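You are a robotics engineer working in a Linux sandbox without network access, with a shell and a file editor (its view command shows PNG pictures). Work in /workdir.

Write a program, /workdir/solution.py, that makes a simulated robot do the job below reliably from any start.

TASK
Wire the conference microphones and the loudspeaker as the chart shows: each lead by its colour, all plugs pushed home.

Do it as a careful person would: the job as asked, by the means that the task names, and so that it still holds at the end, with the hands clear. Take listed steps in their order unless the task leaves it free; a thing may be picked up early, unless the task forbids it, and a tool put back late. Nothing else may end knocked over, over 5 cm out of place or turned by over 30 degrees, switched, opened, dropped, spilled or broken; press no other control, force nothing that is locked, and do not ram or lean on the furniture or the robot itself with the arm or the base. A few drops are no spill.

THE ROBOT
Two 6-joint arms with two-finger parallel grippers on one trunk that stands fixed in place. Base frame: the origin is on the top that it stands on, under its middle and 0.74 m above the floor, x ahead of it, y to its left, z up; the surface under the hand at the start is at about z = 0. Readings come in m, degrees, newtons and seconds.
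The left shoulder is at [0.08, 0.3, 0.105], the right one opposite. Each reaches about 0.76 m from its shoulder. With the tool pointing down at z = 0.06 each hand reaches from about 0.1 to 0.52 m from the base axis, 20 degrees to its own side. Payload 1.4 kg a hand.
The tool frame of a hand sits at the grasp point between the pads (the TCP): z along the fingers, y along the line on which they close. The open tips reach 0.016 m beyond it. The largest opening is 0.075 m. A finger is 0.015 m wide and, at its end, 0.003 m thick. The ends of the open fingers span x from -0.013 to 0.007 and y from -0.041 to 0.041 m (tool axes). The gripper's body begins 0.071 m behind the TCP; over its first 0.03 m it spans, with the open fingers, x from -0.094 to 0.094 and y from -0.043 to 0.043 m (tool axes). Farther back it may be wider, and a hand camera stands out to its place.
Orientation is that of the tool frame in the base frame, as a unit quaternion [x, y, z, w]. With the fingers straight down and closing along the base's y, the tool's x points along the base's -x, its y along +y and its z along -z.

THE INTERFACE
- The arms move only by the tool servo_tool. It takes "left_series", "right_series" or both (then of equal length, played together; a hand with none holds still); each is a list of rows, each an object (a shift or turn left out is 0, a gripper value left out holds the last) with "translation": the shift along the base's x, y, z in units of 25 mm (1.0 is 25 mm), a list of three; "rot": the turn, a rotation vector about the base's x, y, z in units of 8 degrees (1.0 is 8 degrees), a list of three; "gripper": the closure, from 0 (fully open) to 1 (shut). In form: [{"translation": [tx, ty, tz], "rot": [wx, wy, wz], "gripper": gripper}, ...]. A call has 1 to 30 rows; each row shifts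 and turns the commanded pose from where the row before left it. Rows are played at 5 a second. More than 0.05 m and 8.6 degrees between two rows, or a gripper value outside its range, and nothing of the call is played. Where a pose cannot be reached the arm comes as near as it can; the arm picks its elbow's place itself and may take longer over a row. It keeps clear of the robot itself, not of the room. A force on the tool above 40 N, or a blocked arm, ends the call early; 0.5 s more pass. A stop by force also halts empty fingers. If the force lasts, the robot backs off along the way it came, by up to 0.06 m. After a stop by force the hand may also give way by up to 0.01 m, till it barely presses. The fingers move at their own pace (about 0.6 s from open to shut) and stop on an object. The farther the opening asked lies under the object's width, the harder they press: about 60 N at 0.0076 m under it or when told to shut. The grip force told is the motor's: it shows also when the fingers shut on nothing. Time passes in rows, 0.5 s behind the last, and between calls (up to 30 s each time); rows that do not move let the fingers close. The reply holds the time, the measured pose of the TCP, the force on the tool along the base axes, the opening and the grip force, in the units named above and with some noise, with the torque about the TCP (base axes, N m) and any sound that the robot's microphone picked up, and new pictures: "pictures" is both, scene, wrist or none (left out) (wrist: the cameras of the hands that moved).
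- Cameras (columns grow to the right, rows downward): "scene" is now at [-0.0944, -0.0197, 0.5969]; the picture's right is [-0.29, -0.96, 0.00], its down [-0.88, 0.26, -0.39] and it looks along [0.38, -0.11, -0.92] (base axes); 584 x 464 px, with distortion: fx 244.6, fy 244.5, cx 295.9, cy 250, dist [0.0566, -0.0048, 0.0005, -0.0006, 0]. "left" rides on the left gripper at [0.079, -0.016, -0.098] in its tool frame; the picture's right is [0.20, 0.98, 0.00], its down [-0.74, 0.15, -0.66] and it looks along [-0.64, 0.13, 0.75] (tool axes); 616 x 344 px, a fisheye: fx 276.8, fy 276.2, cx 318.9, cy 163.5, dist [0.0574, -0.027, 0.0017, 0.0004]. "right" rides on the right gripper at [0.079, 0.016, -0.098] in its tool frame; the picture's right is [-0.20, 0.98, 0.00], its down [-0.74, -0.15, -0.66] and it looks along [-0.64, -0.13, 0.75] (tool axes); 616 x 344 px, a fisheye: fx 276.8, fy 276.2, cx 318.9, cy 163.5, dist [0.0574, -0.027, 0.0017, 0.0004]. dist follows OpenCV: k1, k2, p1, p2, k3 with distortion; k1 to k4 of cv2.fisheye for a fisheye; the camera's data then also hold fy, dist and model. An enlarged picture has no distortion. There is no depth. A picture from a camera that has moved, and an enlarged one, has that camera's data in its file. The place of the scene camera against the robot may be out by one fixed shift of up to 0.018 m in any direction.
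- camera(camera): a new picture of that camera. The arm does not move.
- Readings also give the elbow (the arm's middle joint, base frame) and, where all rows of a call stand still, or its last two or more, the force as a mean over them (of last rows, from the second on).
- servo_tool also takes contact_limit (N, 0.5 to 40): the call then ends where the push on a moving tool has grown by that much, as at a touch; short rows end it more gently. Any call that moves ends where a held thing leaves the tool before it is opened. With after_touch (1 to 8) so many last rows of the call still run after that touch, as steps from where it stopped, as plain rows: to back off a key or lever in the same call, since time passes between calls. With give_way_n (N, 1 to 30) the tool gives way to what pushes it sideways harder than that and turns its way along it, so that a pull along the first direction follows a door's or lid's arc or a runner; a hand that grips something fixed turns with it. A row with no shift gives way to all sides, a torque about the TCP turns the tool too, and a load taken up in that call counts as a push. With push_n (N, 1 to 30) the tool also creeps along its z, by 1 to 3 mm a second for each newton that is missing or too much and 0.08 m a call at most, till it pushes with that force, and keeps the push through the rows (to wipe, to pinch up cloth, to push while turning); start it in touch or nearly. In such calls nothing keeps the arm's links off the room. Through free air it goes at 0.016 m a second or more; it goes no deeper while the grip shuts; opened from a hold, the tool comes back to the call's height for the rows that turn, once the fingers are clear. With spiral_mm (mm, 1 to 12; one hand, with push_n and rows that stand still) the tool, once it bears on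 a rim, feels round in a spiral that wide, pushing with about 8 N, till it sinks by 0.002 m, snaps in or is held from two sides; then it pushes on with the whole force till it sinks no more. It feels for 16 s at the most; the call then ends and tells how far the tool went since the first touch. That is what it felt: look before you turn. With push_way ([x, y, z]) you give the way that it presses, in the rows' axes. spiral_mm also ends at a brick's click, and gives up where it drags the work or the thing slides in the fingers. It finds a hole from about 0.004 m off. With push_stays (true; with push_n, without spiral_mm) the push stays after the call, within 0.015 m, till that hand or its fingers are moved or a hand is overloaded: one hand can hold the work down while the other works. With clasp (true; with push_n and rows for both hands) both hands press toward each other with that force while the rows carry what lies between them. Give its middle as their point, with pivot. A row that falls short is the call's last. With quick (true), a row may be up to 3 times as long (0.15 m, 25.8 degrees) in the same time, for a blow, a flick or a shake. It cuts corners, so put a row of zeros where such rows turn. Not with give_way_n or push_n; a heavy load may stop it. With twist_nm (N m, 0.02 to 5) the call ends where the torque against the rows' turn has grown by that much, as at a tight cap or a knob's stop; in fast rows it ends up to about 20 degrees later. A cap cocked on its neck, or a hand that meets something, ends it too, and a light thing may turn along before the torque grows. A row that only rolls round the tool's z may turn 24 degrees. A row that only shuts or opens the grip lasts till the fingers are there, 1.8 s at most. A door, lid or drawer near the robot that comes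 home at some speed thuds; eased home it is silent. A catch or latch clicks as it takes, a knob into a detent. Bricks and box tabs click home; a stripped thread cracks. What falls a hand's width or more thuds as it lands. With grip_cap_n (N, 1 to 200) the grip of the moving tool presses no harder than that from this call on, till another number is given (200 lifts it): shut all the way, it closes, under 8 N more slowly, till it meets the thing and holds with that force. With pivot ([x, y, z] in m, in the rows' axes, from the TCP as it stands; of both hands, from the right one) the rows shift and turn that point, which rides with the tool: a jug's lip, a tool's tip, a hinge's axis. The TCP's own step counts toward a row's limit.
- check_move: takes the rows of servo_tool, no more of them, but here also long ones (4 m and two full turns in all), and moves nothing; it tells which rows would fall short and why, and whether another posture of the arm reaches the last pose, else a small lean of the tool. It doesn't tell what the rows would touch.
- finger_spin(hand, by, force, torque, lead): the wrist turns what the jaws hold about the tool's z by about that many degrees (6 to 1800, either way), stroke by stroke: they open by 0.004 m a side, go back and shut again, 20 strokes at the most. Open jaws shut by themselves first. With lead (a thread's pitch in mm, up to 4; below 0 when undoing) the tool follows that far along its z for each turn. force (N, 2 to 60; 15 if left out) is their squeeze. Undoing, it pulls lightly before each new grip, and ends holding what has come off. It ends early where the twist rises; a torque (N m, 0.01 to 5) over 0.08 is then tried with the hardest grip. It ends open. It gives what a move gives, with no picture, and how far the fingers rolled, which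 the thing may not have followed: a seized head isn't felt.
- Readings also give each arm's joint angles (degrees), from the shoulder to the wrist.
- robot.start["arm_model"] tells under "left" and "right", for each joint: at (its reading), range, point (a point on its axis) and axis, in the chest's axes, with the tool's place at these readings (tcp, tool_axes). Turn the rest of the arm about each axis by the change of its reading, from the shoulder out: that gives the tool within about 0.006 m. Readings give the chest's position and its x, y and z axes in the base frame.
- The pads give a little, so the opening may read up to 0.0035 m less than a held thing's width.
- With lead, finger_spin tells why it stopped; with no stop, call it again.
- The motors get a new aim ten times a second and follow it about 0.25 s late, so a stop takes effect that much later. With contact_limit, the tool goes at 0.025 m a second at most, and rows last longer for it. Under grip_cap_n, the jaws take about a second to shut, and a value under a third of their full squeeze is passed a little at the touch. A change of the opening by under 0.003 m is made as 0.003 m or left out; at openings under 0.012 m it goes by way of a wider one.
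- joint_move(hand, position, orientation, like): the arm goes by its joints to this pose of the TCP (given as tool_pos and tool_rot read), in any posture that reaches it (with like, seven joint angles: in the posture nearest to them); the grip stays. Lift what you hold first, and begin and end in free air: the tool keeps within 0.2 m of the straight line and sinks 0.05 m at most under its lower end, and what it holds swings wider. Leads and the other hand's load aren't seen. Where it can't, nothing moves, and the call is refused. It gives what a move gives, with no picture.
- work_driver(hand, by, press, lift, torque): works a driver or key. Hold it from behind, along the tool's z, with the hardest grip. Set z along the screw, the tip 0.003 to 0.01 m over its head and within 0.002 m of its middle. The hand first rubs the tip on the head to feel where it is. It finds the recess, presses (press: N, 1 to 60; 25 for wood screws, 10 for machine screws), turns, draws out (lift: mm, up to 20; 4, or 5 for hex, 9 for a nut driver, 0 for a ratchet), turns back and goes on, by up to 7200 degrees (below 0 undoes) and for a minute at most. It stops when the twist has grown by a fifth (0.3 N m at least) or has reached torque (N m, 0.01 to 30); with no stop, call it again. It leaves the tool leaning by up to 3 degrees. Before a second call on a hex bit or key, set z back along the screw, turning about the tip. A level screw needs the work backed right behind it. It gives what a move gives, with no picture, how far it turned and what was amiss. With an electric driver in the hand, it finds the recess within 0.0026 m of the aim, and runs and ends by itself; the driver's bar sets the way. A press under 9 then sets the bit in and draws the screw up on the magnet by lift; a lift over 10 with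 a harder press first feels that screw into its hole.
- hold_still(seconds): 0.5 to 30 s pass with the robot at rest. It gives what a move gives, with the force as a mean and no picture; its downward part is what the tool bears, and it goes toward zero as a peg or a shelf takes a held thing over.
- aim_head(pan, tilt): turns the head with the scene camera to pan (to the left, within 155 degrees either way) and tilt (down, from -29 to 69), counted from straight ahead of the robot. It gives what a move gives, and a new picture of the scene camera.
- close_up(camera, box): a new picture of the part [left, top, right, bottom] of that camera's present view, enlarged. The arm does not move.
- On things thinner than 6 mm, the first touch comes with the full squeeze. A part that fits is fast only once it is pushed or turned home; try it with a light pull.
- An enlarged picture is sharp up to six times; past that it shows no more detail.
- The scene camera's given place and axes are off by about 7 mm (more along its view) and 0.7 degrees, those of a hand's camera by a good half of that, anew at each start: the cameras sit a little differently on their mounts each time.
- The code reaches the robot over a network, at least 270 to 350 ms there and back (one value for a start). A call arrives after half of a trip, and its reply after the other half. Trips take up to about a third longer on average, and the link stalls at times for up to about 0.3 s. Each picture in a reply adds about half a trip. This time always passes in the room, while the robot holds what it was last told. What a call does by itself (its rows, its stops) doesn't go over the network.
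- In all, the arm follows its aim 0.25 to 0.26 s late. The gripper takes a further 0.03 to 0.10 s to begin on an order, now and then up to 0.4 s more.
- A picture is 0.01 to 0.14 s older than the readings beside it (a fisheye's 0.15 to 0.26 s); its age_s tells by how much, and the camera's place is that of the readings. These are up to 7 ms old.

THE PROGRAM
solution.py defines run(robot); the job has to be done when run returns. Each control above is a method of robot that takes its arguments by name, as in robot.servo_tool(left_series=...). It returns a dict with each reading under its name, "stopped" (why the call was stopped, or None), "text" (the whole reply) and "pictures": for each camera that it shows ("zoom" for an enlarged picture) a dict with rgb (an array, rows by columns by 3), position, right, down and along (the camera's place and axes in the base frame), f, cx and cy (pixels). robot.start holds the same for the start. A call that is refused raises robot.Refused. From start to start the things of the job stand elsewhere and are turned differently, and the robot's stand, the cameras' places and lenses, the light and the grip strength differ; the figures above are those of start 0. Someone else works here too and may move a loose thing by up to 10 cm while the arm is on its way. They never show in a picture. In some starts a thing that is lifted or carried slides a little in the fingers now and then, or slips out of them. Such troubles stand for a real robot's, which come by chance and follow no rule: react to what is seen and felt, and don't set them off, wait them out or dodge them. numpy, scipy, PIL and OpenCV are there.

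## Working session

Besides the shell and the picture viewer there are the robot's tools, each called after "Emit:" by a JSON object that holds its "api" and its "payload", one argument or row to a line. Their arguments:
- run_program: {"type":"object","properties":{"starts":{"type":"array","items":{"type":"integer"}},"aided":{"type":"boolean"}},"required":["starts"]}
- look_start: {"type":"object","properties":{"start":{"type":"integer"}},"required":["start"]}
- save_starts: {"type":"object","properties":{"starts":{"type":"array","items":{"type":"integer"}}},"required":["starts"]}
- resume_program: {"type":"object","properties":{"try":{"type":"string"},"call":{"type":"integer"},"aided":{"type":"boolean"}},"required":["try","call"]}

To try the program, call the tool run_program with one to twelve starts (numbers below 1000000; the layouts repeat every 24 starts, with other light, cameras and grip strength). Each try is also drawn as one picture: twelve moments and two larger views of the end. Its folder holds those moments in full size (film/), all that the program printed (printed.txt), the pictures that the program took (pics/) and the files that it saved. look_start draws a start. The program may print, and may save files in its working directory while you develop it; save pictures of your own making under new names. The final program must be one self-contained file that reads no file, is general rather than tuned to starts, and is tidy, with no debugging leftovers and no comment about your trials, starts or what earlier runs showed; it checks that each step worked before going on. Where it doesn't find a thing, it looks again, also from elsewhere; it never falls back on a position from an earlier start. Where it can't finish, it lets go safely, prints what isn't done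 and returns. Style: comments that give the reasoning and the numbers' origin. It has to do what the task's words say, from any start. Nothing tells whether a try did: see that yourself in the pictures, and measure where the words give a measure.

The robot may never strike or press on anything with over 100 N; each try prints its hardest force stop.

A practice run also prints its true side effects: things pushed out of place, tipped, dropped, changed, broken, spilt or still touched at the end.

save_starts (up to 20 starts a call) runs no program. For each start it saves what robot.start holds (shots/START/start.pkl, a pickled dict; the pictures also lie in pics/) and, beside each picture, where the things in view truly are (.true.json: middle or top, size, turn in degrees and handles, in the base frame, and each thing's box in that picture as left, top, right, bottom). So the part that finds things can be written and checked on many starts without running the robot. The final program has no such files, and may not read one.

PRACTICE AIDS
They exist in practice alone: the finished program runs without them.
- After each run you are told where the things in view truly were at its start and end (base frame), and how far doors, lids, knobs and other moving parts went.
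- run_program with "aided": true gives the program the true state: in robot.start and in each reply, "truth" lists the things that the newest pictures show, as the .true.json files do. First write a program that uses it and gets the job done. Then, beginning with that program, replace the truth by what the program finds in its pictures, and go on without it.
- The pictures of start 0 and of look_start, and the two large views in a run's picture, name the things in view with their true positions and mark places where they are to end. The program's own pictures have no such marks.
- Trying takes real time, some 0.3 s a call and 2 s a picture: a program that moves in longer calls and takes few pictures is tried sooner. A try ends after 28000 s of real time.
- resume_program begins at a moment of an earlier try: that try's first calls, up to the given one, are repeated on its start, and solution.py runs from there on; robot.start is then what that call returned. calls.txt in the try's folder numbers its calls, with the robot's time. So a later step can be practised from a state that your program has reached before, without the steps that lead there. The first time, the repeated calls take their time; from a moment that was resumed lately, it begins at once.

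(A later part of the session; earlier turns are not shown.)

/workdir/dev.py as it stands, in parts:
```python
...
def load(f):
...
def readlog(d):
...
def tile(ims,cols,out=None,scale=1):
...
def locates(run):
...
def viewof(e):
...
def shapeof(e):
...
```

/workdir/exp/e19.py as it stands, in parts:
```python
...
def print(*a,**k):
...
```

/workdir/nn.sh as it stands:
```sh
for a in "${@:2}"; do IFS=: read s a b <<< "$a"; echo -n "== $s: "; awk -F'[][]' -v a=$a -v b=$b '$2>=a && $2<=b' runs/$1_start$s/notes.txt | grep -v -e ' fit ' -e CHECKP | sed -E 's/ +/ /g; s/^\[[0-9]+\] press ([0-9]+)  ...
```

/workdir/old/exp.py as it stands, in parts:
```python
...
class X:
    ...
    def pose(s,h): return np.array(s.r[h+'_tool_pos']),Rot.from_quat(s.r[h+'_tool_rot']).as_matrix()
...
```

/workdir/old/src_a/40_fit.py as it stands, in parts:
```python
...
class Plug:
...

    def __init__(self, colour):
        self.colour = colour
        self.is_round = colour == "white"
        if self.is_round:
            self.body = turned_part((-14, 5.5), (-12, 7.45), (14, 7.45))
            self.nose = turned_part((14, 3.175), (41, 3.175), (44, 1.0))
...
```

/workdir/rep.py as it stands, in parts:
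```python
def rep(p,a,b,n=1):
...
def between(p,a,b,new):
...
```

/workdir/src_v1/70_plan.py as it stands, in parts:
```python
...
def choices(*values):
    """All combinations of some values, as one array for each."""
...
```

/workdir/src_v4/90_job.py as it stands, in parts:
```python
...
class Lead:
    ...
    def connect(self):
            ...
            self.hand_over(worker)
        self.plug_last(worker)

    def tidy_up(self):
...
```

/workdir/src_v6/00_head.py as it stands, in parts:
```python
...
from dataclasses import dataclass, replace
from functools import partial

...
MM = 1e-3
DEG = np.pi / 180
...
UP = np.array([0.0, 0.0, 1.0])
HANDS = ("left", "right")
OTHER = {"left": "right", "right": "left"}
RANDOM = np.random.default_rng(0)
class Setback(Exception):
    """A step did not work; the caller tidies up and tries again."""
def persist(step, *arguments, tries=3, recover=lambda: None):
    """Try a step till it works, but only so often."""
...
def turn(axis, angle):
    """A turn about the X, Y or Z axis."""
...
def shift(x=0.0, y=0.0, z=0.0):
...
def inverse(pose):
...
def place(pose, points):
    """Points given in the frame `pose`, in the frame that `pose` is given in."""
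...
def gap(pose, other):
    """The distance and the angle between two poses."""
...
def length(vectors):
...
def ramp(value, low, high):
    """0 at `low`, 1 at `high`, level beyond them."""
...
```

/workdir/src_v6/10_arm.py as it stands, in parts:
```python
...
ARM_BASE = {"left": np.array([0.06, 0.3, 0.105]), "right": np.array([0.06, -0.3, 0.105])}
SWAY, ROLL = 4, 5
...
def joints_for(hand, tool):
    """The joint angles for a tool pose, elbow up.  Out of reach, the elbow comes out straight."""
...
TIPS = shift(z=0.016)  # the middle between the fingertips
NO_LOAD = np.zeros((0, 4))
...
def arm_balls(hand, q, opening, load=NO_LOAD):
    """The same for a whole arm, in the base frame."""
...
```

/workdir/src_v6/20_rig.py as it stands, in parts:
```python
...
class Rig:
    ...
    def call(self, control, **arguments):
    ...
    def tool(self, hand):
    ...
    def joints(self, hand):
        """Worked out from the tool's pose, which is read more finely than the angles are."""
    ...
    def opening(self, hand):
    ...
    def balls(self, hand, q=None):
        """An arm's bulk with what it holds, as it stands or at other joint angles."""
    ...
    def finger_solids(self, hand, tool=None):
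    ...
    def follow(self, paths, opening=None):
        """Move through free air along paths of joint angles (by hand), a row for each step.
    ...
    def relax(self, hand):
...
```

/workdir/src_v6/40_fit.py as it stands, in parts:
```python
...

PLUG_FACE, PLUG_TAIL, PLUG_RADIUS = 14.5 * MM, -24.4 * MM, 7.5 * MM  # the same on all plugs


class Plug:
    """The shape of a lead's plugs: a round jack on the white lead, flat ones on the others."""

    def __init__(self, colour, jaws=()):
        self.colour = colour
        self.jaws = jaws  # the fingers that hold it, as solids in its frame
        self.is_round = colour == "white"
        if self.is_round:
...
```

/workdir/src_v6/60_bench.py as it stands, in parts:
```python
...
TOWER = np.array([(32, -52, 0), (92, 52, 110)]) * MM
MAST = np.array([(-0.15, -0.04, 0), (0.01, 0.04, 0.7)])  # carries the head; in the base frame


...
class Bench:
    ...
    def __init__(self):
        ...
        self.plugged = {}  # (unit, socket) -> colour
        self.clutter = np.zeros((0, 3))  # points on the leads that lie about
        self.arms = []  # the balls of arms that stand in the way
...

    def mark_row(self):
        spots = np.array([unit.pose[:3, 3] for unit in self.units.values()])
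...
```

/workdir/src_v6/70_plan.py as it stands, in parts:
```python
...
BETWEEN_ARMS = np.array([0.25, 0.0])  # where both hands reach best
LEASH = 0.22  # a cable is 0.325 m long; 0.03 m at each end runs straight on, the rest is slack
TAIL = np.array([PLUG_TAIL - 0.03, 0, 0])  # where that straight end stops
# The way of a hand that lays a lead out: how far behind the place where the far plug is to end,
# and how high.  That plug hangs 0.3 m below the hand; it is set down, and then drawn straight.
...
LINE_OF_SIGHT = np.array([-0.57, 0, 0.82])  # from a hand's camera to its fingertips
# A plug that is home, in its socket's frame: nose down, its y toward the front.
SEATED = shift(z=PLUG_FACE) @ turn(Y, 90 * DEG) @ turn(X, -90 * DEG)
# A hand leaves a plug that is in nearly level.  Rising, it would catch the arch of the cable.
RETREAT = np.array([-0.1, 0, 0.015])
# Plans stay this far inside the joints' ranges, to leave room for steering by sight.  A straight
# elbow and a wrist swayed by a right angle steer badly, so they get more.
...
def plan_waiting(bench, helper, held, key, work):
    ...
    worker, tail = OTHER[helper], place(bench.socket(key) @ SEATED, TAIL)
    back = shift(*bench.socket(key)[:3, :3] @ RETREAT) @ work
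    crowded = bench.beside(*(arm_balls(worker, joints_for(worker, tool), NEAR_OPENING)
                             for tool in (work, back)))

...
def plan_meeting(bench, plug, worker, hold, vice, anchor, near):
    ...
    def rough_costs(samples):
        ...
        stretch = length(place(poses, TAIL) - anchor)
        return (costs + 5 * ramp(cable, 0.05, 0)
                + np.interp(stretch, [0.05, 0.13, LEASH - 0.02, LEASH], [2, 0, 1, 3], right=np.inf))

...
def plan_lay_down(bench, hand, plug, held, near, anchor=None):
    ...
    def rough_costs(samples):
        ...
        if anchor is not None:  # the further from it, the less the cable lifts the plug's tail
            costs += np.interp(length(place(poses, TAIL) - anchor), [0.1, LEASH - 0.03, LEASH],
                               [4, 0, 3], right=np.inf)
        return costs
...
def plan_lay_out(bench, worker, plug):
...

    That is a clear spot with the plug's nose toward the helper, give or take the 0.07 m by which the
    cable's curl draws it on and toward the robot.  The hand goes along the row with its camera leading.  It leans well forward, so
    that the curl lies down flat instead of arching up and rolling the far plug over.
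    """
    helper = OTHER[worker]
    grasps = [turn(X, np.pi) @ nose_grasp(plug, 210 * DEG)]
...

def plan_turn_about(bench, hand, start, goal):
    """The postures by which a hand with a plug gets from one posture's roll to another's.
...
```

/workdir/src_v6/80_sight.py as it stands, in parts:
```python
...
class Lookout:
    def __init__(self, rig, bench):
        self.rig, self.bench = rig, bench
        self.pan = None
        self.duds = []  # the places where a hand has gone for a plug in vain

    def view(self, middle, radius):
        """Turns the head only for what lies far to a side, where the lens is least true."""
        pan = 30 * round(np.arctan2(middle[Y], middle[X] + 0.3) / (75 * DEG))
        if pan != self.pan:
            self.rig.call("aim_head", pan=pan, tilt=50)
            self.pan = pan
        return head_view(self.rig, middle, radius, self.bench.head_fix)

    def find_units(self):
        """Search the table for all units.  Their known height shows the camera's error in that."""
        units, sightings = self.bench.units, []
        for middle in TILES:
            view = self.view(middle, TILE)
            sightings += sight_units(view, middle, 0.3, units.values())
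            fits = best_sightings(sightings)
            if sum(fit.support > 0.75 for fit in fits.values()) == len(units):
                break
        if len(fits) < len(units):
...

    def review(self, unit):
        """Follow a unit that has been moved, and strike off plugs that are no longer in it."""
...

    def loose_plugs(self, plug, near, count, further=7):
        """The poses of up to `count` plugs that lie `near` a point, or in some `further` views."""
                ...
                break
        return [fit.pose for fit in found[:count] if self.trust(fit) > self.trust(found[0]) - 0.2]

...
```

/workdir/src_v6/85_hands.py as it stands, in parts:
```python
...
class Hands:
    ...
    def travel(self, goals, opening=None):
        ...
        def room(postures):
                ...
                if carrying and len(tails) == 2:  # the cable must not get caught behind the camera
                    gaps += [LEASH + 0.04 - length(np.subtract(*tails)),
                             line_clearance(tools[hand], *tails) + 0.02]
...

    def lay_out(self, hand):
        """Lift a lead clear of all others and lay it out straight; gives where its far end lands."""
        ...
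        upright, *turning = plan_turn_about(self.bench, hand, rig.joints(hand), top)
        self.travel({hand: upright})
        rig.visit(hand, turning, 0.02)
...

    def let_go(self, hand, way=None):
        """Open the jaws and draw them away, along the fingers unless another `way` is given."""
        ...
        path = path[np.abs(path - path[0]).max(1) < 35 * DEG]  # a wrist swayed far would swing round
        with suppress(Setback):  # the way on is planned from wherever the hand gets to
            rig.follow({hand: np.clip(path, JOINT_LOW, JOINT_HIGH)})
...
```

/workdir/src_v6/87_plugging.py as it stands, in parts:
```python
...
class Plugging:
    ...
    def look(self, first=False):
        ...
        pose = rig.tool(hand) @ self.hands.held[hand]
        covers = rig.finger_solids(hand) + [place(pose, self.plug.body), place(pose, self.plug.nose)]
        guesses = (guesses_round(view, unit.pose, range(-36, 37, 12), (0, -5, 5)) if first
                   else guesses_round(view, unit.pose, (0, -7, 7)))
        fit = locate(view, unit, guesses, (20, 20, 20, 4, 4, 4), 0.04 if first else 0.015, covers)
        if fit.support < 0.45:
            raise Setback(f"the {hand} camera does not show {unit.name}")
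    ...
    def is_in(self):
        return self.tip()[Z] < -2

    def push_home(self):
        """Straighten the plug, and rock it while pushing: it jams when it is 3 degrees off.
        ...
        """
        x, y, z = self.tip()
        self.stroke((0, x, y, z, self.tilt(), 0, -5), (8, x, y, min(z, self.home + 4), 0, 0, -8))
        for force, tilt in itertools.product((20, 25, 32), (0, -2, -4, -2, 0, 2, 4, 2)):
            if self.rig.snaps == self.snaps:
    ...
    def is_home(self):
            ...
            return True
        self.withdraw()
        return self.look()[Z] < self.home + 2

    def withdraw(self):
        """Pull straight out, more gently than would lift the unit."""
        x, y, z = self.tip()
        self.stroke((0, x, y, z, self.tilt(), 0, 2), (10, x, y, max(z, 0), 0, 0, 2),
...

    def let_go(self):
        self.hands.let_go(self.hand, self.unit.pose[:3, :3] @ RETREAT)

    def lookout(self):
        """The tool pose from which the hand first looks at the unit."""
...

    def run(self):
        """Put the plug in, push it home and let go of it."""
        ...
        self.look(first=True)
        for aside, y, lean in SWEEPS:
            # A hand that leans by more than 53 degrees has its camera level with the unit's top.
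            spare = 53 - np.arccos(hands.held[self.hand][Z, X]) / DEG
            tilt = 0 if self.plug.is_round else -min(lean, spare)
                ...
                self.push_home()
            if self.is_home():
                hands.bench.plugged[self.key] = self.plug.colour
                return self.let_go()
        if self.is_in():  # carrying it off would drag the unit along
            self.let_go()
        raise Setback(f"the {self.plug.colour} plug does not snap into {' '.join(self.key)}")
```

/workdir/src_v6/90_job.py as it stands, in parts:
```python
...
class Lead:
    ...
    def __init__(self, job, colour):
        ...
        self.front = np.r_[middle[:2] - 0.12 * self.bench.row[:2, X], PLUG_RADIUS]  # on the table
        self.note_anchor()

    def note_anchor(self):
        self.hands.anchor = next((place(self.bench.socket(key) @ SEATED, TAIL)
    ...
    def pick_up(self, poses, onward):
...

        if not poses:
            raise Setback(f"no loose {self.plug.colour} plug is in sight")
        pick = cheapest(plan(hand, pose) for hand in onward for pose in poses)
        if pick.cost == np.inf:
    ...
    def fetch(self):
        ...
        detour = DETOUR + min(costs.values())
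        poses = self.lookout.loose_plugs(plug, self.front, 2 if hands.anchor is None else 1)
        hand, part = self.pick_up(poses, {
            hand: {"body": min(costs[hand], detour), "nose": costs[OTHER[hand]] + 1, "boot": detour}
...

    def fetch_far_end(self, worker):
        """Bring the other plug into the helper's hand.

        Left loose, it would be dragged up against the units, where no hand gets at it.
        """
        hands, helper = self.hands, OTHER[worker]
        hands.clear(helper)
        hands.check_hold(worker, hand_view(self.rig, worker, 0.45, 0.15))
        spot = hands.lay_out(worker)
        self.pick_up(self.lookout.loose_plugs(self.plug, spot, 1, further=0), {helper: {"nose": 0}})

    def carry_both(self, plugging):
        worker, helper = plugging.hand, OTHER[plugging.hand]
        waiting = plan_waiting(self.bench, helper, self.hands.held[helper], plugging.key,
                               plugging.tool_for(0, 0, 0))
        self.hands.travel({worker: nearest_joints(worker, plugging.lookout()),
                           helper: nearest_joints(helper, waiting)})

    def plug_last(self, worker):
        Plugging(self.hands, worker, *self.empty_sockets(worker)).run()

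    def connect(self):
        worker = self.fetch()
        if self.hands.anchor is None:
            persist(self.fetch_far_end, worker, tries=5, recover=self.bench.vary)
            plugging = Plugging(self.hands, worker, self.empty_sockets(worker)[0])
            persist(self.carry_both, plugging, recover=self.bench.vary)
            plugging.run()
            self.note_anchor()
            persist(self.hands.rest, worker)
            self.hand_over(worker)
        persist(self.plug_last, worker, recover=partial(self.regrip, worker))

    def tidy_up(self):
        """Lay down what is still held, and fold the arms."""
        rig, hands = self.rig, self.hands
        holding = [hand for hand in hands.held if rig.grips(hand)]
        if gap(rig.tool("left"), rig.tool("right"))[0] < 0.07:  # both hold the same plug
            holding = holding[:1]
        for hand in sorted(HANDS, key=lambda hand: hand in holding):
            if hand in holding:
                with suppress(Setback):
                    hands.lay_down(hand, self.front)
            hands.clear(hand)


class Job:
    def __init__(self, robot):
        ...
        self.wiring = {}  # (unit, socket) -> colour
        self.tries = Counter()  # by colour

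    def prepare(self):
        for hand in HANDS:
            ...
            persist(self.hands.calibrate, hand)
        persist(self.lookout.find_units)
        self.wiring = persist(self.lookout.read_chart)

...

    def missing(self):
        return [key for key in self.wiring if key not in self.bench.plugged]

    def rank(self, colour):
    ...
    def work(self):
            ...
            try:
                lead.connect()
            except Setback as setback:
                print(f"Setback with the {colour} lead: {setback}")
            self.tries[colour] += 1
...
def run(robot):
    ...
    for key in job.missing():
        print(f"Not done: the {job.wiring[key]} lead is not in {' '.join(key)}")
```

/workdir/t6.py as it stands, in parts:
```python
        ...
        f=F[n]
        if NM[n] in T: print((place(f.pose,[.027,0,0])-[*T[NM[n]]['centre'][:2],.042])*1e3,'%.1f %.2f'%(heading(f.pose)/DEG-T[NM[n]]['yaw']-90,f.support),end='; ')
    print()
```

```bash
cd /workdir && grep -h -o "'heard': [^}]*" runs/03[5-7]*/notes.txt runs/04[01]*/notes.txt | sort | uniq -c; grep -B2 "pop" runs/03[5-7]*/notes.txt runs/04[01]*/notes.txt | cut -c6-110; cat ends.py | head -30
```

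```text
      1 'heard': 'pop'
    132 'heard': 'snap'
      1 'heard': 'snap', 'stopped in row 4 (left hand)': 'the arm was blocked; the commanded pose is now the measured one'
      1 'heard': 'snap', 'stopped in row 4 (left hand)': 'the force on the tool passed its limit at 40 N (the readings are from after the stop); the commanded pose is now the measured one'
      1 'heard': 'snap', 'stopped in row 4 (right hand)': 'the force on the tool passed its limit at 40 N (the readings are from after the stop); the commanded pose is now the measured one'
041_start164/notes.txt-[281] HOME ('CHAIR', 'OUT') t=650
041_start164/notes.txt-[281] let_go left t=650
041_start164/notes.txt:[284] EXTRA None {'heard': 'pop'}
import sys
from dev import *
D=sorted(glob.glob('/workdir/runs/'+sys.argv[1]+'*'),key=lambda d:int(d.split('start')[1]))
ims=[]
for d in D:
    f=sorted(glob.glob(d+'/end_*.jpg'))
    if f:
        im=cv2.imread(f[-1])[:,:,::-1].copy();im=cv2.resize(im,(480,480));cv2.putText(im,d.split('start')[1],(5,20),0,.7,(0,255,0),2);ims.append(im[60:420])
tile(ims,4,'v/a.png')
```

```bash
cd /workdir && cat t54.py && time python3 t54.py 037 | cut -c1-200 | head -70
```

```text
# height of seated plugs in the last reviews of each run
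import sys,re
from state import *
for d in sorted(glob.glob('/workdir/runs/'+sys.argv[1]+'*')):
    run=os.path.basename(d);E=[e for e in locates(run+'/') if e['by'] in('review',) ]
    out=[]
    for e in E:
        cks=sorted(int(f.split('ck')[-1][:-4]) for f in glob.glob(d+'/ck*.pkl'));nx=[c for c in cks if c>=e['n']]
        st=pickle.load(open(d+'/ck%d.pkl'%(nx[0] if nx else cks[-1]),'rb'));pl=st['bench']['plugged'] if nx else st['job']['wiring']
        if e['support']<.5: continue
        u=shapeof(e);u.pose=e['pose'];v=None
        for key,c in pl.items():
            if key[0]!=u.name: continue
            v=v or viewof(e);S=u.socket(key[1])@SEATED
            f=fit_outline(v,Plug(c),S,(0.3,1,5,1,1,1),4*MM,axes=u.pose)
            out.append((key,c[0],(f.pose-S)[2,3]*1e3,f.support))
    print(run[9:],' '.join('%s%s:'%(k[0][:2],k[1][0])+','.join('%.1f'%o[2]+('?' if o[3]<.5 else '') for o in out if o[0]==k)[-12:] for k in dict.fromkeys(o[0] for o in out)))
120 COM:.5,-0.5,-0.6 CHI:.1,-1.1,-1.2 CHO:1.7,1.8,1.7 GUI:.7,-0.8,-0.9 SPI:0.2 COS:0.5
121 COM:.5,-0.5,-0.4 CHI:.6,-0.6,-0.7 SPI:,1.1,1.1,1.2 COS:,0.3,0.5,0.4 GUO:.3,-0.3,-0.3 CLI:,0.2,0.3,0.2 CHO:1.4? GUI:0.9?
122 COM:.7,-0.7,-0.8 CHI:.7,-0.7,-0.7 CHO:.8,-0.8,-0.9 GUI:.6,-0.6,-0.7 SPI:1.6,1.2 COS:1.0,0.9 GUO:-0.3 CLI:0.1
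123 COM:.3,-0.0,-0.0 CHI:.6,-0.7,-0.6 SPI:1.2,1.3 COS:0.3,0.2 GUO:-0.0 CLI:-0.5
125 COM:.7,-0.7,-0.7 CHI:.6,-0.6,-0.6 CHO:.1,-1.1,-1.0 GUI:0.0,0.0,-0.6 SPI:0.8,0.8 COS:0.5,0.4 GUO:-0.6 CLI:-0.2
127 COM:.2,-0.4,-0.4 CHI:.1,-0.2,-0.1 CHO:.7,-0.8,-0.7 GUI:.7,-0.9,-0.7 SPI:4.2,4.4 COS:0.3,0.3 GUO:1.5 CLI:-0.2
128 COM:.1,-0.5,-0.5 CHI:.6,-0.6,-0.6 CHO:,0.2,0.2,0.3 GUI:.8,-0.7,-0.9 SPI:0.8,0.8 COS:0.4,0.5 GUO:0.5 CLI:0.8
129 COM:.2,-0.4,-0.4 CHI:.7,-0.6,-0.6 CHO:.5,-0.5,-0.5 GUI:.6,-0.6,-0.6 SPI:4.0,3.7 COS:0.5,0.6 GUO:-0.4 CLI:-0.1
131 COM:.6,-0.7,-0.7 CHI:,0.4,0.3,0.3 CHO:.8,-0.8,-0.9 GUI:.6,-0.6,-0.7 SPI:2.2,1.1,1.8 COS:3.9,1.6,0.6 GUO:-0.3 CLI:-0.3
135 COM:.7,-0.7,-0.7 CHI:.6,-0.5,-0.4 CHO:.9,-0.8,-0.7 GUI:.8,-1.0,-0.9 SPI:0.9,1.0 COS:-0.3,-0.4 GUO:-0.6
140 GUO:,0.3,0.3,0.3 CLI:,0.0,0.2,0.1 CHO:.8,-1.2,-1.1 GUI:.9,-0.6,-0.7 COM:1.0,0.9 CHI:-0.7,-0.8
143 
real	0m9.102s
user	0m8.514s
sys	0m0.435s
```

```bash
cd /workdir && grep -E "no longer|moved away" runs/03[0-7]*/notes.txt runs/04[01]*/notes.txt | grep -v PRINT | cut -c6-120 | head -40; ls -d runs/03[0-7]* | wc -l
```

```text
031_start52/notes.txt:[537] SETBACK the white plug is no longer in place in the fingers
031_start58/notes.txt:[967] SETBACK the white plug is no longer in place in the fingers
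031_start63/notes.txt:[961] SETBACK the yellow plug is no longer in place in the fingers
031_start92/notes.txt:[954] SETBACK the white plug is no longer in place in the fingers
033_start0/notes.txt:[146] SETBACK the blue plug is no longer in place in the fingers
034_start20/notes.txt:[57] SETBACK the plug has moved away from the right hand
037_start143/notes.txt:[286] SETBACK the plug has moved away from the left hand
037_start143/notes.txt:[334] SETBACK the plug has moved away from the left hand
041_start145/notes.txt:[543] SETBACK the plug has moved away from the left hand
041_start160/notes.txt:[378] RETRY meet the plug has moved away from the left hand
47
```

```bash
cd /workdir && cat > t64.py <<'EOF'
from state import *
for run,n,col,h in (('041_start147',217,'blue','left'),('041_start150',321,'yellow','left'),('041_start164',360,'red','right')):
    b,rig,L=state(run,n);P=loose(run,n);pl=Plug(col);print(run,Rotation.from_matrix(P[:3,:3]).as_euler('ZYX',degrees=True),place(P,pl.corners)[:,2].min()*1e3)
    for lean in (-40,-25,198,210,230,250):
      for qu in (0,2):
        g=turn(X,qu*90*DEG)@nose_grasp(pl,lean*DEG);T=P@g
        if T[2,2]>0: continue
        c,r=swollen(arm_balls(h,joints_for(h,T),.03),(T@TIPS)[:3,3])
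        print('  ',lean,qu,posture_cost(h,T),posture_cost(h,T@STAND_OFF),joints_for(h,T)/DEG,'low %.1f'%((c[:,2]-r).min()*1e3))
EOF
python3 t64.py
```

```text
041_start147 [104.  11.  65.] -1.334986746701388
   -40 0 0.6582637143769787 0.8721689999490316 [-14.3  39.8 137.8  57.7 -69.9  98. ] low -56.3
   -25 0 0.09490364740960178 inf [-17.   39.4 127.4  70.1 -57.3  97.4] low -42.4
   198 2 inf inf [-27.7  42.2 105.   82.2 -59.  -72.8] low -21.2
   210 2 0.4420184403928372 inf [-23.5  38.9 113.8  74.1 -67.3 -71.9] low -34.8
   230 2 inf inf [-17.7  32.  131.7  47.7 -81.9 -58. ] low -57.1
041_start150 [94. 25.  3.] -0.5911707644154323
   -40 0 inf inf [-50.8  32.  157.4 -69.  -33.7 164.9] low -64.5
   -25 0 inf inf [-52.5  14.5 150.9 -29.  -27.5 157.7] low -34.2
   198 2 0.0 0.0 [-59.2  10.2 128.6   2.5 -20.6 -19.7] low -10.0
   210 2 0.0 0.0 [-56.7   8.1 140.5 -19.  -26.1 -16.7] low -39.8
   230 2 0.0 0.814090378993209 [-52.9  19.3 155.3 -66.5 -33.7  -7.5] low -88.6
041_start164 [-138.   14.   21.] -1.1498083944964759
   -40 0 inf inf [ 91.9  24.8 136.1 -10.3 -51.8 150. ] low -47.4
   -25 0 inf inf [ 90.   23.2 122.3  21.2 -42.4 139.3] low -18.3
   198 2 0.0 0.0 [ 82.3  29.7  96.   41.9 -36.4 -35.5] low -7.0
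   210 2 0.0 0.0 [ 85.3  23.8 109.8  23.3 -43.9 -30.8] low -13.3
   230 2 0.0 0.0 [ 89.5  20.4 131.6 -19.2 -54.2 -14.6] low -60.5
   250 2 inf inf [ 91.9  35.7 145.7 -82.8 -56.6  13.2] low -105.3
```

```bash
cd /workdir && cat > t65.py <<'EOF'
from state import *
for col in('blue','white'):
  pl=Plug(col)
  for lean in (-25,0,8,16,24,170,180,186,192,198,210):
    g=nose_grasp(pl,lean*DEG);o=[]
    for pitch in (36,45):
        hold=plugging_grasp(pitch*DEG)
        o.append(''.join(str(int(x)) for x in hands_clear(hold,turn(X,np.arange(4)*90*DEG)@g)))
    print(col,lean,'tip x %.1f'%((g@TIPS)[0,3]*1e3),o)
EOF
python3 t65.py
```

```text
blue -25 tip x 23.5 ['1110', '1110']
blue 0 tip x 24.0 ['1110', '1110']
blue 8 tip x 24.0 ['1110', '1110']
blue 16 tip x 23.8 ['1110', '1110']
blue 24 tip x 23.6 ['0000', '0100']
blue 170 tip x 33.2 ['0001', '0001']
blue 180 tip x 32.0 ['1011', '1011']
blue 186 tip x 31.1 ['1011', '1011']
blue 192 tip x 30.1 ['1011', '1011']
blue 198 tip x 28.9 ['1011', '1011']
blue 210 tip x 26.3 ['1011', '1011']
white -25 tip x 26.0 ['1110', '1110']
white 0 tip x 26.5 ['1110', '1110']
white 8 tip x 26.5 ['1110', '1110']
white 16 tip x 26.3 ['1110', '1110']
white 24 tip x 26.1 ['0000', '0100']
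white 170 tip x 35.7 ['0001', '0001']
white 180 tip x 34.5 ['1011', '1011']
white 186 tip x 33.6 ['1011', '1011']
white 192 tip x 32.6 ['1011', '1011']
white 198 tip x 31.4 ['1011', '1011']
white 210 tip x 28.8 ['1011', '1011']
```

```bash
cd /workdir && rm -f v/a.png; python3 -c "
from dev import *
import lib,re
ims=[]
for d in ('041_start145','040_start146','037_start127','037_start121'):
    ns=[int(l[1:l.index(']')]) for l in open(f'runs/{d}/notes.txt') if 'CONNECT' in l][:2]
    es=[e for e in readlog('runs/'+d) if e['name']=='close_up' and 'file' in e]
    for n in ns:
        E=[e for e in es if e['n']>n]
        if E:
            im=load(E[0]['file'])['rgb'];ims.append(cv2.resize(im,(330,260),interpolation=cv2.INTER_AREA)*1.3)
tile(ims,4,'v/a.png')"
```

```text
(no output)
```

View /workdir/v/a.png

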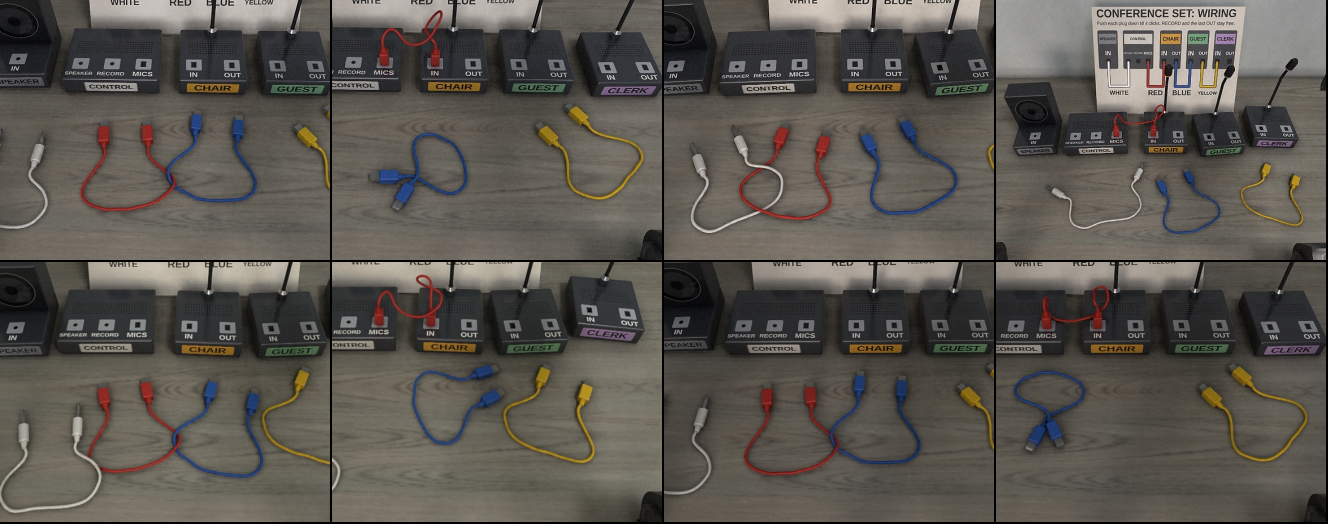

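```bash
cd /workdir && cat > t66.py <<'EOF'
from state import *
run='041_start145'
for n in (178,187,196,214,271,280,289,299,308,376,385,394,403,412,485,512):
    b,rig,L=state(run,n);P=loose(run,n);pl=Plug('blue');b.clutter=np.array([[5,5,0.]]);T=rig.tool('right');o=[]
    for dp,sw in ((0,0),(20,0),(0,15),(0,30),(-30,30)):
        T2=shift(*T[:3,3])@turn(Y,-dp*DEG)@shift(*-T[:3,3])@T@turn(Y,-sw*DEG)
        bb=b.beside(rig.balls('right',joints_for('right',T2)))
        p=plan_pick(bb,'left',pl,P,{'body':0,'boot':0});g=p.grasp
        o.append('%5.1f %s'%(p.cost,p.part))
    print(n,o,(T@turn(Y,-.5))[:3,2])
EOF
python3 t66.py; ./nn.sh 037 121:135:280 | cut -c1-1500
```

```text
178 ['  inf body', '  inf body', '  inf body', '  inf body', '  inf body'] [ 0.6  0.2 -0.7]
187 ['  inf body', '  6.4 body', ' 10.7 boot', '  5.0 body', '  9.2 body'] [ 0.5  0.6 -0.6]
196 ['  inf body', '  6.2 body', '  8.1 boot', '  4.0 body', '  5.4 body'] [ 0.5  0.6 -0.6]
214 ['  inf body', '  inf body', '  inf body', '  inf body', '  inf body'] [ 0.6  0.3 -0.7]
271 ['  inf body', '  inf body', '  inf body', '  3.6 body', '  5.7 body'] [ 0.5  0.6 -0.6]
280 ['  inf body', '  inf body', ' 13.8 body', '  4.1 body', '  5.6 body'] [ 0.5  0.6 -0.6]
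289 ['  inf body', '  inf body', '  inf body', '  inf body', '  inf body'] [ 0.7 -0.  -0.7]
299 ['  8.1 body', '  7.1 boot', '  7.9 body', '  4.8 body', '  5.1 body'] [ 0.5  0.6 -0.6]
308 ['  inf body', '  6.4 body', '  4.9 body', '  3.6 body', '  4.3 body'] [ 0.5  0.6 -0.6]
376 ['  inf body', '  7.2 body', '  9.0 body', '  5.0 body', '  7.5 body'] [ 0.5  0.6 -0.6]
385 ['  inf body', '  7.0 boot', '  8.9 boot', '  6.0 body', '  7.6 boot'] [ 0.5  0.6 -0.6]
394 ['  7.8 body', '  5.0 body', '  5.2 body', '  3.9 body', '  4.8 body'] [ 0.5  0.6 -0.6]
403 ['  inf body', '  6.8 body', '  8.3 body', '  5.2 body', '  3.6 body'] [ 0.5  0.6 -0.6]
412 ['  inf body', '  4.6 boot', '  5.8 boot', '  3.2 body', '  3.0 body'] [ 0.5  0.6 -0.6]
485 ['  inf body', '  inf body', '  inf body', '  5.2 body', ' 10.7 body'] [ 0.5  0.6 -0.6]
512 ['  inf body', '  9.2 boot', '  inf body', '  7.8 boot', ' 11.4 body'] [ 0.5  0.6 -0.7]
== 121: [137] CONNECT blue t=279 [145] loose [145] SETBACK no loose blue plug is in sight [146] PRINT Setback with the blue lead: no loose blue plug i [151] CONNECT blue t=279 [159] loose [159] SETBACK no loose blue plug is in sight [160] PRINT Setback with the blue lead: no loose blue plug i [165] CONNECT blue t=279 [173] loose [173] SETBACK no loose blue plug is in sight [174] PRINT Setback with the blue lead: no loose blue plug i [179] CONNECT blue t=279 [187] loose [187] SETBACK no loose blue plug is in sight [188] PRINT Setback with the blue lead: no loose blue plug i [193] CONNECT blue t=279 [201] loose [201] SETBACK no loose blue plug is in sight [202] PRINT Setback with the blue lead: no loose blue plug i [207] CONNECT white t=279 [208] loose [269 239 7](-1,0,1) [271 310 7](-1,0,0) [208] pick left body cost 6.6 lean 0 t=279 [215] take left body 13.3 [-2.9 0. 12.8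] lean -0 [216] pass_to right nose t=358 [221] RETRY meet the right camera does not show the white pl [221] let_go right t=374 [227] RETRY meet the right camera does not show the white pl [232] RETRY meet the right camera does not show the white pl [232] SETBACK the right camera does not show the white plug [233] PRINT Setback with the white lead: the right camera do [234] lay_down left t=415 [237] let_go left t=427 [245] CONNECT white t=437 [246] loose [279 299 7](55,0,0) [328 280 7](72,-1,-1) [246] pick left body cost 6.1 lean 20 t=437 [253] take left body 13.3 [-1.9 -0.6 14.1] lean 20 [254] pass_to right no
```

```bash
cd /workdir && cat > p.py <<'EOF'
from rep import *
P='src/70_plan.py';H='src/85_hands.py';G='src/87_plugging.py';J='src/90_job.py';S='src/80_sight.py';F='src/40_fit.py';B='src/60_bench.py'
rep(P,'''# A hand leaves a plug that is in nearly level.  Rising, it would catch the arch of the cable.
RETREAT = np.array([-0.1, 0, 0.015])
''','''RETREAT = 0.15  # along the fingers from a plug that is in: out of any arch that its cable makes
''')
rep(P,'''    back = shift(*bench.socket(key)[:3, :3] @ RETREAT) @ work
''','')
rep(P,"for tool in (work, back)))","for tool in work @ shift(z=np.linspace(0, -RETREAT, 3))))")
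rep(P,'''LEASH = 0.22  # a cable is 0.325 m long; 0.03 m at each end runs straight on, the rest is slack
TAIL = np.array([PLUG_TAIL - 0.03, 0, 0])  # where that straight end stops
''','')
rep(F,'''PLUG_FACE, PLUG_TAIL, PLUG_RADIUS = 14.5 * MM, -24.4 * MM, 7.5 * MM  # the same on all plugs
''','''PLUG_FACE, PLUG_TAIL, PLUG_RADIUS = 14.5 * MM, -24.4 * MM, 7.5 * MM  # the same on all plugs
TAIL = np.array([PLUG_TAIL - 0.03, 0, 0])  # up to here the cable runs straight on
# How far apart a lead's two tails may be.  Of its cable's 0.325 m, that leaves some slack.
LEASH, KNOTTED_LEASH = 0.22, 0.18
''')
rep(F,'''    def __init__(self, colour, jaws=()):
        self.colour = colour
        self.jaws = jaws  # the fingers that hold it, as solids in its frame
''','''    def __init__(self, colour):
        self.colour = colour
        self.leash = LEASH
        self.jaws = ()  # the fingers that hold it, as solids in its frame
''')
rep(P,'''        return (costs + 5 * ramp(cable, 0.05, 0)
                + np.interp(stretch, [0.05, 0.13, LEASH - 0.02, LEASH], [2, 0, 1, 3], right=np.inf))''',
'''        marks = [0.05, 0.13, plug.leash - 0.02, plug.leash]
        return (costs + 5 * ramp(cable, 0.05, 0)
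                + np.interp(stretch, marks, [2, 0, 1, 3], right=np.inf))''')
rep(P,'''            costs += np.interp(length(place(poses, TAIL) - anchor), [0.1, LEASH - 0.03, LEASH],
                               [4, 0, 3], right=np.inf)''','''            marks = [0.1, plug.leash - 0.03, plug.leash]
            costs += np.interp(length(place(poses, TAIL) - anchor), marks, [4, 0, 3], right=np.inf)''')
rep(H,"gaps += [LEASH + 0.04","gaps += [self.plug.leash + 0.04")
between(P,'def plan_turn_about',None,'''def plan_turn_about(bench, hand, start, goal, sways):
    """The postures by which a hand with a plug gets from one posture's roll to another's.

    It rolls with the fingers straight down, and then `sways` them toward its camera.
    """
    yaws, outs = choices(np.arange(-60, 61, 10) * DEG, (0.22, 0.25, 0.28))
    sways = -np.sign(goal[ROLL]) * np.r_[0, 0, 0, sways] * DEG
    postures = np.tile(rest_joints(yaws, outs, 0.11, 0), (len(sways), 1, 1))
    postures[..., ROLL] = np.interp(range(len(sways)), (0, 2), (start[ROLL], goal[ROLL]))[:, None]
    postures[..., SWAY] = sways[:, None]
    room = bench.clearance(arm_balls(hand, postures, NEAR_OPENING)).min(0)
    way = tool_distance(postures[0], start) + tool_distance(postures[-1], goal)
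    return postures[:, np.argmin(way + ramp(room, 0.05, -0.05))]
''')
rep(P,'''    That is a clear spot with the plug's nose toward the helper, give or take the 0.07 m by which the
    cable's curl draws it on and toward the robot.  The hand goes along the row with its camera leading.  It leans well forward, so
    that the curl lies down flat instead of arching up and rolling the far plug over.
''','''    That is a clear spot with the plug's nose toward the helper, give or take the 0.07 m by which
    the cable's curl draws it on and toward the robot.  The hand goes along the row with its camera
    leading.  It leans well forward, so that the curl lies down flat instead of arching up and
    rolling the far plug over.
''')
between(H,'    def lay_out(self, hand):','        self.travel({hand: upright})','''    def lay_out(self, hand, is_caught):
        """Lift a lead clear of all others and lay it out straight; gives where its far end lands.

        The fingers first sway away from the cable, or they would scoop it up as they lean forward.
        A cable that `is_caught` behind a finger's root falls out when they sway the other way.
        """
        rig = self.rig
        tools, spot = plan_lay_out(self.bench, hand, self.plug)
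        top, *stops = joints_for(hand, tools)
        upright, *turning = plan_turn_about(self.bench, hand, rig.joints(hand), top,
                                            (-75, 30) if is_caught else (50,))
''')
between(H,'    def let_go(','        with suppress(Setback):  # the way on','''    def let_go(self, hand, distance=0.06):
        """Open the jaws and draw them back along the fingers, on which nothing can catch."""
        rig = self.rig
        if rig.opening(hand) < NEAR_OPENING - 10 * MM:
            rig.grip(hand, NEAR_OPENING)
        self.held.pop(hand, None)
        self.engaged.discard(hand)
        rig.load[hand] = NO_LOAD
        path = joints_for(hand, rig.tool(hand) @ shift(z=-np.arange(0.01, distance + MM, 0.01)))
        steps = np.abs(np.diff(path, axis=0, prepend=path[:1])).max(1)
        path = path[np.maximum.accumulate(steps) < 8 * DEG]  # a wrist swayed far would swing round
''')
rep(G,'''    def let_go(self):
        self.hands.let_go(self.hand, self.unit.pose[:3, :3] @ RETREAT)

''','')
rep(G,"return self.let_go()","return hands.let_go(self.hand, RETREAT)")
rep(G,"            self.let_go()","            hands.let_go(self.hand, RETREAT)")
rep(G,'''        covers = rig.finger_solids(hand) + [place(pose, self.plug.body), place(pose, self.plug.nose)]
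''','''        covers = [*rig.finger_solids(hand), place(pose, self.plug.body), place(pose, self.plug.nose)]
''')
rep(G,'''        fit = locate(view, unit, guesses, (20, 20, 20, 4, 4, 4), 0.04 if first else 0.015, covers)
''','''        doubt = (20, 20, 20, 4, 4, 4)
        rough = locate(view, unit, guesses, doubt, 0.04 if first else 0.015, covers).pose
        covers += self.hands.bench.plug_bodies(replace(unit, pose=rough))
        fit = fit_outline(view, unit, rough, doubt, 4 * MM, covers)
''')
rep(B,'''    def mark_row(self):''','''    def plug_bodies(self, unit):
        return [place(unit.socket(socket) @ SEATED, Plug(colour).body)
                for (name, socket), colour in self.plugged.items() if name == unit.name]

    def mark_row(self):''')
seat='''# A plug that is home, in its socket's frame: nose down, its y toward the front.
SEATED = shift(z=PLUG_FACE) @ turn(Y, 90 * DEG) @ turn(X, -90 * DEG)
'''
rep(P,seat,'')
rep(B,"carries the head; in the base frame\n","carries the head; in the base frame\n"+seat)
between(J,'    def fetch_far_end','    def carry_both','''    def fetch_far_end(self, worker):
        """Bring the other plug into the helper's hand.

        Left loose, it would be dragged up against the units, where no hand gets at it.  A free
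        cable leaves it 0.19 to 0.33 m behind the worker, one that is caught 0.15 m.
        """
        rig, hands, helper = self.rig, self.hands, OTHER[worker]
        hands.clear(helper)
        hands.check_hold(worker, hand_view(rig, worker, 0.45, 0.15))
        spot = hands.lay_out(worker, self.snags > 0)
        poses = self.lookout.loose_plugs(self.plug, spot, 1, further=0)
        if all(gap(pose, rig.tool(worker))[0] > 0.18 for pose in poses):
            return self.pick_up(poses, {helper: {"nose": 0}})
        self.snags += 1
        if self.snags < 3:
            raise Setback(f"the {self.plug.colour} cable is caught on a finger")
        return self.fetch_knotted_end(worker, spot)

    def fetch_knotted_end(self, worker, spot):
        """A lead that stays short has a loose knot, as comes of lifting one whose ends lie crossed.

        The worker leans out of the way.  If the helper cannot get at the other plug's nose, it
        takes any part and draws the knot small.
        """
        rig, helper = self.rig, OTHER[worker]
        self.plug.leash = KNOTTED_LEASH
        rig.glide(worker, rig.tool(worker) @ turn(Y, -30 * DEG))
        start = rig.tool(worker)[:3, 3]
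        poses = self.lookout.loose_plugs(self.plug, (start + spot) / 2, 1, further=0)
        if self.pick_up(poses, {helper: {"nose": 0, "body": DETOUR, "boot": DETOUR}})[1] != "nose":
            way = 0.88 * spot + 0.12 * start + 0.015 * UP - rig.tool(helper)[:3, 3]
            rig.glide(helper, shift(*way) @ rig.tool(helper), 0.008)
            raise Setback(f"the {self.plug.colour} lead has a knot")

''')
rep(J,"        self.note_anchor()\n\n    def note","        self.snags = 0  # how often the lead has not come out straight\n        self.note_anchor()\n\n    def note")
rep(J,"worker, tries=5,","worker, tries=7,")
EOF
python3 p.py; grep -n "LEASH" src/*.py; grep -n "Plug(" src/*.py t14.py state.py | head -20
```

```text
src/40_fit.py:195:LEASH, KNOTTED_LEASH = 0.22, 0.18
src/40_fit.py:203:        self.leash = LEASH
src/90_job.py:119:        self.plug.leash = KNOTTED_LEASH
src/60_bench.py:44:        return [place(unit.socket(socket) @ SEATED, Plug(colour).body)
src/80_sight.py:49:        plugs = {key: Plug(colour) for key, colour in bench.plugged.items() if key[0] == unit.name}
src/90_job.py:13:        self.plug = self.hands.plug = Plug(colour)
t14.py:30:        pl=Plug(c);P=sorted(PL[c],key=lambda p:p[1,3]*(1 if c in('white','red') else -1))
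```

```bash
cd /workdir && cat > p.py <<'EOF'
from rep import *
P='src/70_plan.py';H='src/85_hands.py';G='src/87_plugging.py';J='src/90_job.py';S='src/80_sight.py';F='src/40_fit.py';B='src/60_bench.py'
between(S,'        self.pan = None\n','    def find_units','''        self.pan = None
        self.swerve = 0  # degrees by which the head looks past what it is to see
        self.duds = []  # the places where a hand has gone for a plug in vain

    def view(self, middle, radius):
        """Turns the head only for what lies far to a side, where the lens is least true."""
        pan = self.swerve + 30 * round(np.arctan2(middle[Y], middle[X] + 0.3) / (75 * DEG))
        if pan != self.pan:
            self.rig.call("aim_head", pan=pan, tilt=50)
            self.pan = pan
        return head_view(self.rig, middle, radius, self.bench.head_fix)

    def change_view(self):
        """Look from another angle, and swing the folded arms away from what they may be hiding."""
        self.swerve = 15 if self.swerve <= 0 else -15
        for hand in HANDS:
            outward = np.sign(ARM_BASE[hand][Y]) * RANDOM.uniform(20, 70)
            self.rig.visit(hand, [rest_joints(outward * DEG)])

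''')
between(S,'    def review(self, unit):','    def loose_plugs','''    def follow(self, unit):
        """Find a unit again, as it may have been moved.  Gives the view, if that shows it."""
        bench, middle = self.bench, unit.pose[:3, 3]
        view = self.view(middle, TILE)
        fit = locate(view, unit, unit.pose @ turn(Z, np.array([0, -6, 6]) * DEG),
                     (30, 30, 5, 0.01, 0.01, 8), 0.02, bench.plug_bodies(unit))
        if fit.support < 0.65:
            sightings = sight_units(view, middle, TILE, bench.units.values())
            fit = clearly_better(fit, best_sightings(sightings).get(unit.name, fit))
        if fit.support < 0.5:  # something hides it; the hand's camera will have to find it
            return None
        unit.pose = at_level(view, fit.pose, UNIT_HEIGHT)
        return view

    def review(self, unit):
        """Strike off the plugs that are no longer in a unit, and note how proud the others stand."""
        bench, view = self.bench, self.follow(unit)
        for key, colour in list(bench.plugged.items()):
            if view and key[0] == unit.name:
                seated = bench.socket(key) @ SEATED
                fit = reduce(clearly_better, (
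                    fit_outline(view, Plug(colour), shift(z=rise * MM) @ seated,
                                (0.3, 1, 5, 1, 1, 1), 4 * MM, axes=unit.pose) for rise in (0, 6, 12)))
                bench.rises[key] = (fit.pose - seated)[Z, 3]
                if fit.support < 0.3:
                    del bench.plugged[key]

''')
rep(S,'''        return [fit.pose for fit in found[:count]''','''        if not found:
            raise Setback(f"no loose {plug.colour} plug is in sight")
        return [fit.pose for fit in found[:count]''')
rep('src/00_head.py','import partial','import partial, reduce')
rep(B,"        self.clutter = np","        self.rises = {}  # by how much those plugs seem to stand too high\n        self.clutter = np")
rep(G,'''        return self.tip()[Z] < -2
''','''        x, y, z = self.tip()
        return z < -2 and np.hypot(x, y) < 10
''')
rep(G,'''    def push_home(self):''','''    def push_home(self, forces=(20, 25, 32)):''')
rep(G,"itertools.product((20, 25, 32), (0","itertools.product(forces, (0")
rep(G,'''        self.withdraw()
        return self.look()[Z] < self.home + 2
''','''        self.withdraw()
        return self.is_deep()

    def is_deep(self):
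        return self.look()[Z] < self.home + 2
''')
between(G,'    def run(self):','        for aside, y, lean','''    def insert(self):
''')
rep(G,"np.arccos(hands.held","np.arccos(self.hands.held")
between(G,'            if self.is_home():',None,'''            if self.is_home():
                return
        raise Setback(f"the {self.plug.colour} plug does not snap into {' '.join(self.key)}")

    def run(self):
        """Put the plug in, push it home and let go of it."""
        self.hands.move(self.hand, self.lookout())
        self.look(first=True)
        try:
            self.insert()
        except Setback:
            if not self.is_in():  # else it is pushed again later: carrying it off would drag the unit
                raise
        self.hands.bench.plugged[self.key] = self.plug.colour
        self.hands.let_go(self.hand, RETREAT)

    def push_again(self):
        """Push home a plug that has been gripped in its socket."""
        self.look(first=True)
        self.push_home([28])
        self.rig.relax(self.hand)
        if not self.is_deep():
            raise Setback(f"the {self.plug.colour} plug does not go home in {' '.join(self.key)}")
''')
rep(J,'''        if not poses:
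            raise Setback(f"no loose {self.plug.colour} plug is in sight")
''','')
rep(J,'''        poses = self.lookout.loose_plugs(plug, self.front, 2 if hands.anchor is None else 1)
''','''        poses = persist(self.lookout.loose_plugs, plug, self.front, 2 if hands.anchor is None else 1,
                        recover=self.lookout.change_view)
''')
rep(J,"if all(gap(pose, rig.tool(worker))[0] > 0.18 for pose in poses):","if gap(poses[0], rig.tool(worker))[0] > 0.18:")
between(J,'    def plug_last','    def connect','''    def plug_last(self, worker):
        key, = self.empty_sockets(worker)

        def recover():
            self.regrip(worker)
            self.lookout.follow(self.bench.units[key[0]])

        persist(lambda: Plugging(self.hands, worker, key).run(), recover=recover)

    def reseat(self, key):
        """Grip a plug that stands proud of its socket, and push it home."""
        bench, hands, plug = self.bench, self.hands, self.plug
        del bench.plugged[key]  # for now it is nothing to keep clear of
        plans = {hand: plan_plugging(bench, hand, plug, key) for hand in HANDS}
        hand = min(HANDS, key=lambda hand: plans[hand][0])
        hold = plans[hand][1]
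        try:
            seat = plan_seat(bench, hand, plug, key, inverse(hold))
            seen = hands.find(hand, bench.socket(key) @ seat, hold)
            hands.take(hand, hands.close_in(hand, seen, hold, SNUG_OPENING), "body")
            Plugging(hands, hand, key).push_again()
        finally:
            bench.plugged[key] = plug.colour
            if hand in hands.engaged:
                hands.let_go(hand, RETREAT)

''')
rep(J,"        persist(self.plug_last, worker, recover=partial(self.regrip, worker))\n","        self.plug_last(worker)\n")
rep(J,"        self.tries = Counter()  # by colour\n","""        self.tries = Counter()  # by colour
        self.home_rises = {}  # how high a plug has seemed to stand that a hand then found to be home
""")
rep(J,"persist(self.lookout.find_units)","persist(self.lookout.find_units, recover=self.lookout.change_view)")
rep(J,"persist(self.lookout.read_chart)","persist(self.lookout.read_chart, recover=self.lookout.change_view)")
rep(J,'''    def missing(self):
        return [key for key in self.wiring if key not in self.bench.plugged]
''','''    def is_proud(self, key):
        """The head camera tells a flat plug's height to within 1.2 mm, a white one's half as well."""
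        doubt = (2.5 if self.wiring[key] == "white" else 1.2) * MM
        return (key in self.bench.plugged
                and self.bench.rises.get(key, 0) > self.home_rises.get(key, 0) + doubt)

    def missing(self):
        return [key for key in self.wiring if key not in self.bench.plugged or self.is_proud(key)]
''')
rep(J,'''            try:
                lead.connect()
''','''            try:
                for key in filter(self.is_proud, lead.sockets):
                    lead.reseat(key)
                    self.home_rises[key] = self.bench.rises[key]
                if any(key not in self.bench.plugged for key in lead.sockets):
                    lead.connect()
''')
rep(J,"lead is not in {","lead is not home in {")
EOF
python3 p.py; ./build.sh; cat > t54.py <<'EOF'
# height of seated plugs in the reviews of each run (new way)
import sys,re
from state import *
R=[]
for d in sorted(sum((glob.glob(f'/workdir/runs/{r}_start*') for r in sys.argv[1:]),[])):
    run=os.path.basename(d);E=[e for e in locates(run+'/') if e['by'] in('review','follow') ]
    homes=[(int(l[1:l.index(']')]),eval(l[l.index('('):l.index(')')+1])) for l in open(d+'/notes.txt') if '] HOME' in l]
    W=pickle.load(open(glob.glob(d+'/ck*.pkl')[0],'rb'))['job']['wiring'];seen=set()
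    for e in E:
        if e['support']<.5: print(run,e['n'],e['shape'],'unit support %.2f'%e['support']);continue
        u=shapeof(e);u.pose=e['pose'];v=None
        for key,c in W.items():
            if key[0]!=u.name: continue
            isin=any(n<e['n'] and k==key for n,k in homes)
            v=v or viewof(e);u.pose=at_level(v,e['pose'],UNIT_HEIGHT);S=u.socket(key[1])@SEATED
            f=reduce(clearly_better,(fit_outline(v,Plug(c),shift(z=r*MM)@S,(0.3,1,5,1,1,1),4*MM,axes=u.pose) for r in(0,6,12)))
            z=(f.pose-S)[2,3]*1e3;R.append((isin,c=='white',z,f.support*100))
            if ((isin and (z>(2.5 if c=='white' else 1.2) or f.support<.45)) or (not isin and f.support>.3)) and (key,isin) not in seen: print(run[9:],e['n'],key,isin,'%.1f %.2f'%(z,f.support));seen.add((key,isin))
R=np.array(R)
for i in(1,0):
    for w in(0,1): m=(R[:,0]==i)&(R[:,1]==w);print('in',i,'white',w,m.sum(),np.percentile(R[m,2:],[0,5,50,95,100],axis=0).T)
EOF
time python3 t54.py 037 041
```

```text
120 260 ('CHAIR', 'OUT') True 1.7 0.90
121 133 ('SPEAKER', 'IN') False 5.1 0.31
125 317 ('SPEAKER', 'IN') False 5.4 0.31
127 182 ('SPEAKER', 'IN') False 9.7 0.33
127 423 ('SPEAKER', 'IN') True 4.2 0.72
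127 560 ('GUEST', 'OUT') True 1.5 0.73
128 180 ('SPEAKER', 'IN') False 3.9 0.30
129 358 ('SPEAKER', 'IN') True 4.1 0.73
131 24 ('SPEAKER', 'IN') False 3.9 0.38
131 389 ('CONTROL', 'SPEAKER') True 3.6 0.75
135 24 ('SPEAKER', 'IN') False 5.1 0.35
135 25 ('CONTROL', 'SPEAKER') False 5.3 0.34
140 365 ('CONTROL', 'SPEAKER') False 4.4 0.31
143 225 ('CONTROL', 'SPEAKER') False 9.1 0.37
145 24 ('SPEAKER', 'IN') False 4.2 0.32
145 124 ('CONTROL', 'SPEAKER') False 11.1 0.31
148 286 ('SPEAKER', 'IN') False 4.6 0.30
150 24 ('SPEAKER', 'IN') False 4.8 0.32
150 676 ('CLERK', 'IN') True 1.5 0.89
160 147 ('SPEAKER', 'IN') False 8.4 0.34
041_start164 287 CHAIR unit support 0.17
041_start164 288 GUEST unit support 0.21
041_start164 403 CHAIR unit support 0.26
041_start164 517 CHAIR unit support 0.19
164 518 ('GUEST', 'IN') True 2.4 0.81
041_start164 535 CHAIR unit support 0.28
041_start164 653 CHAIR unit support 0.24
in 1 white 0 322 [[-1.8 -1.  -0.5  0.3  3.9]
 [72.3 75.9 86.3 92.2 93.6]]
in 1 white 1 68 [[-0.3  0.2  0.9  3.7  4.4]
 [61.9 67.8 75.6 83.4 85.6]]
in 0 white 0 464 [[-1.5  0.9  1.9  5.8  7.6]
 [ 9.8 11.2 14.5 17.6 19.1]]
in 0 white 1 198 [[-0.7  3.5  4.4  8.1 11.1]
 [16.1 19.  25.4 34.2 38.8]]
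real	1m5.816s
user	1m4.984s
sys	0m0.388s
```

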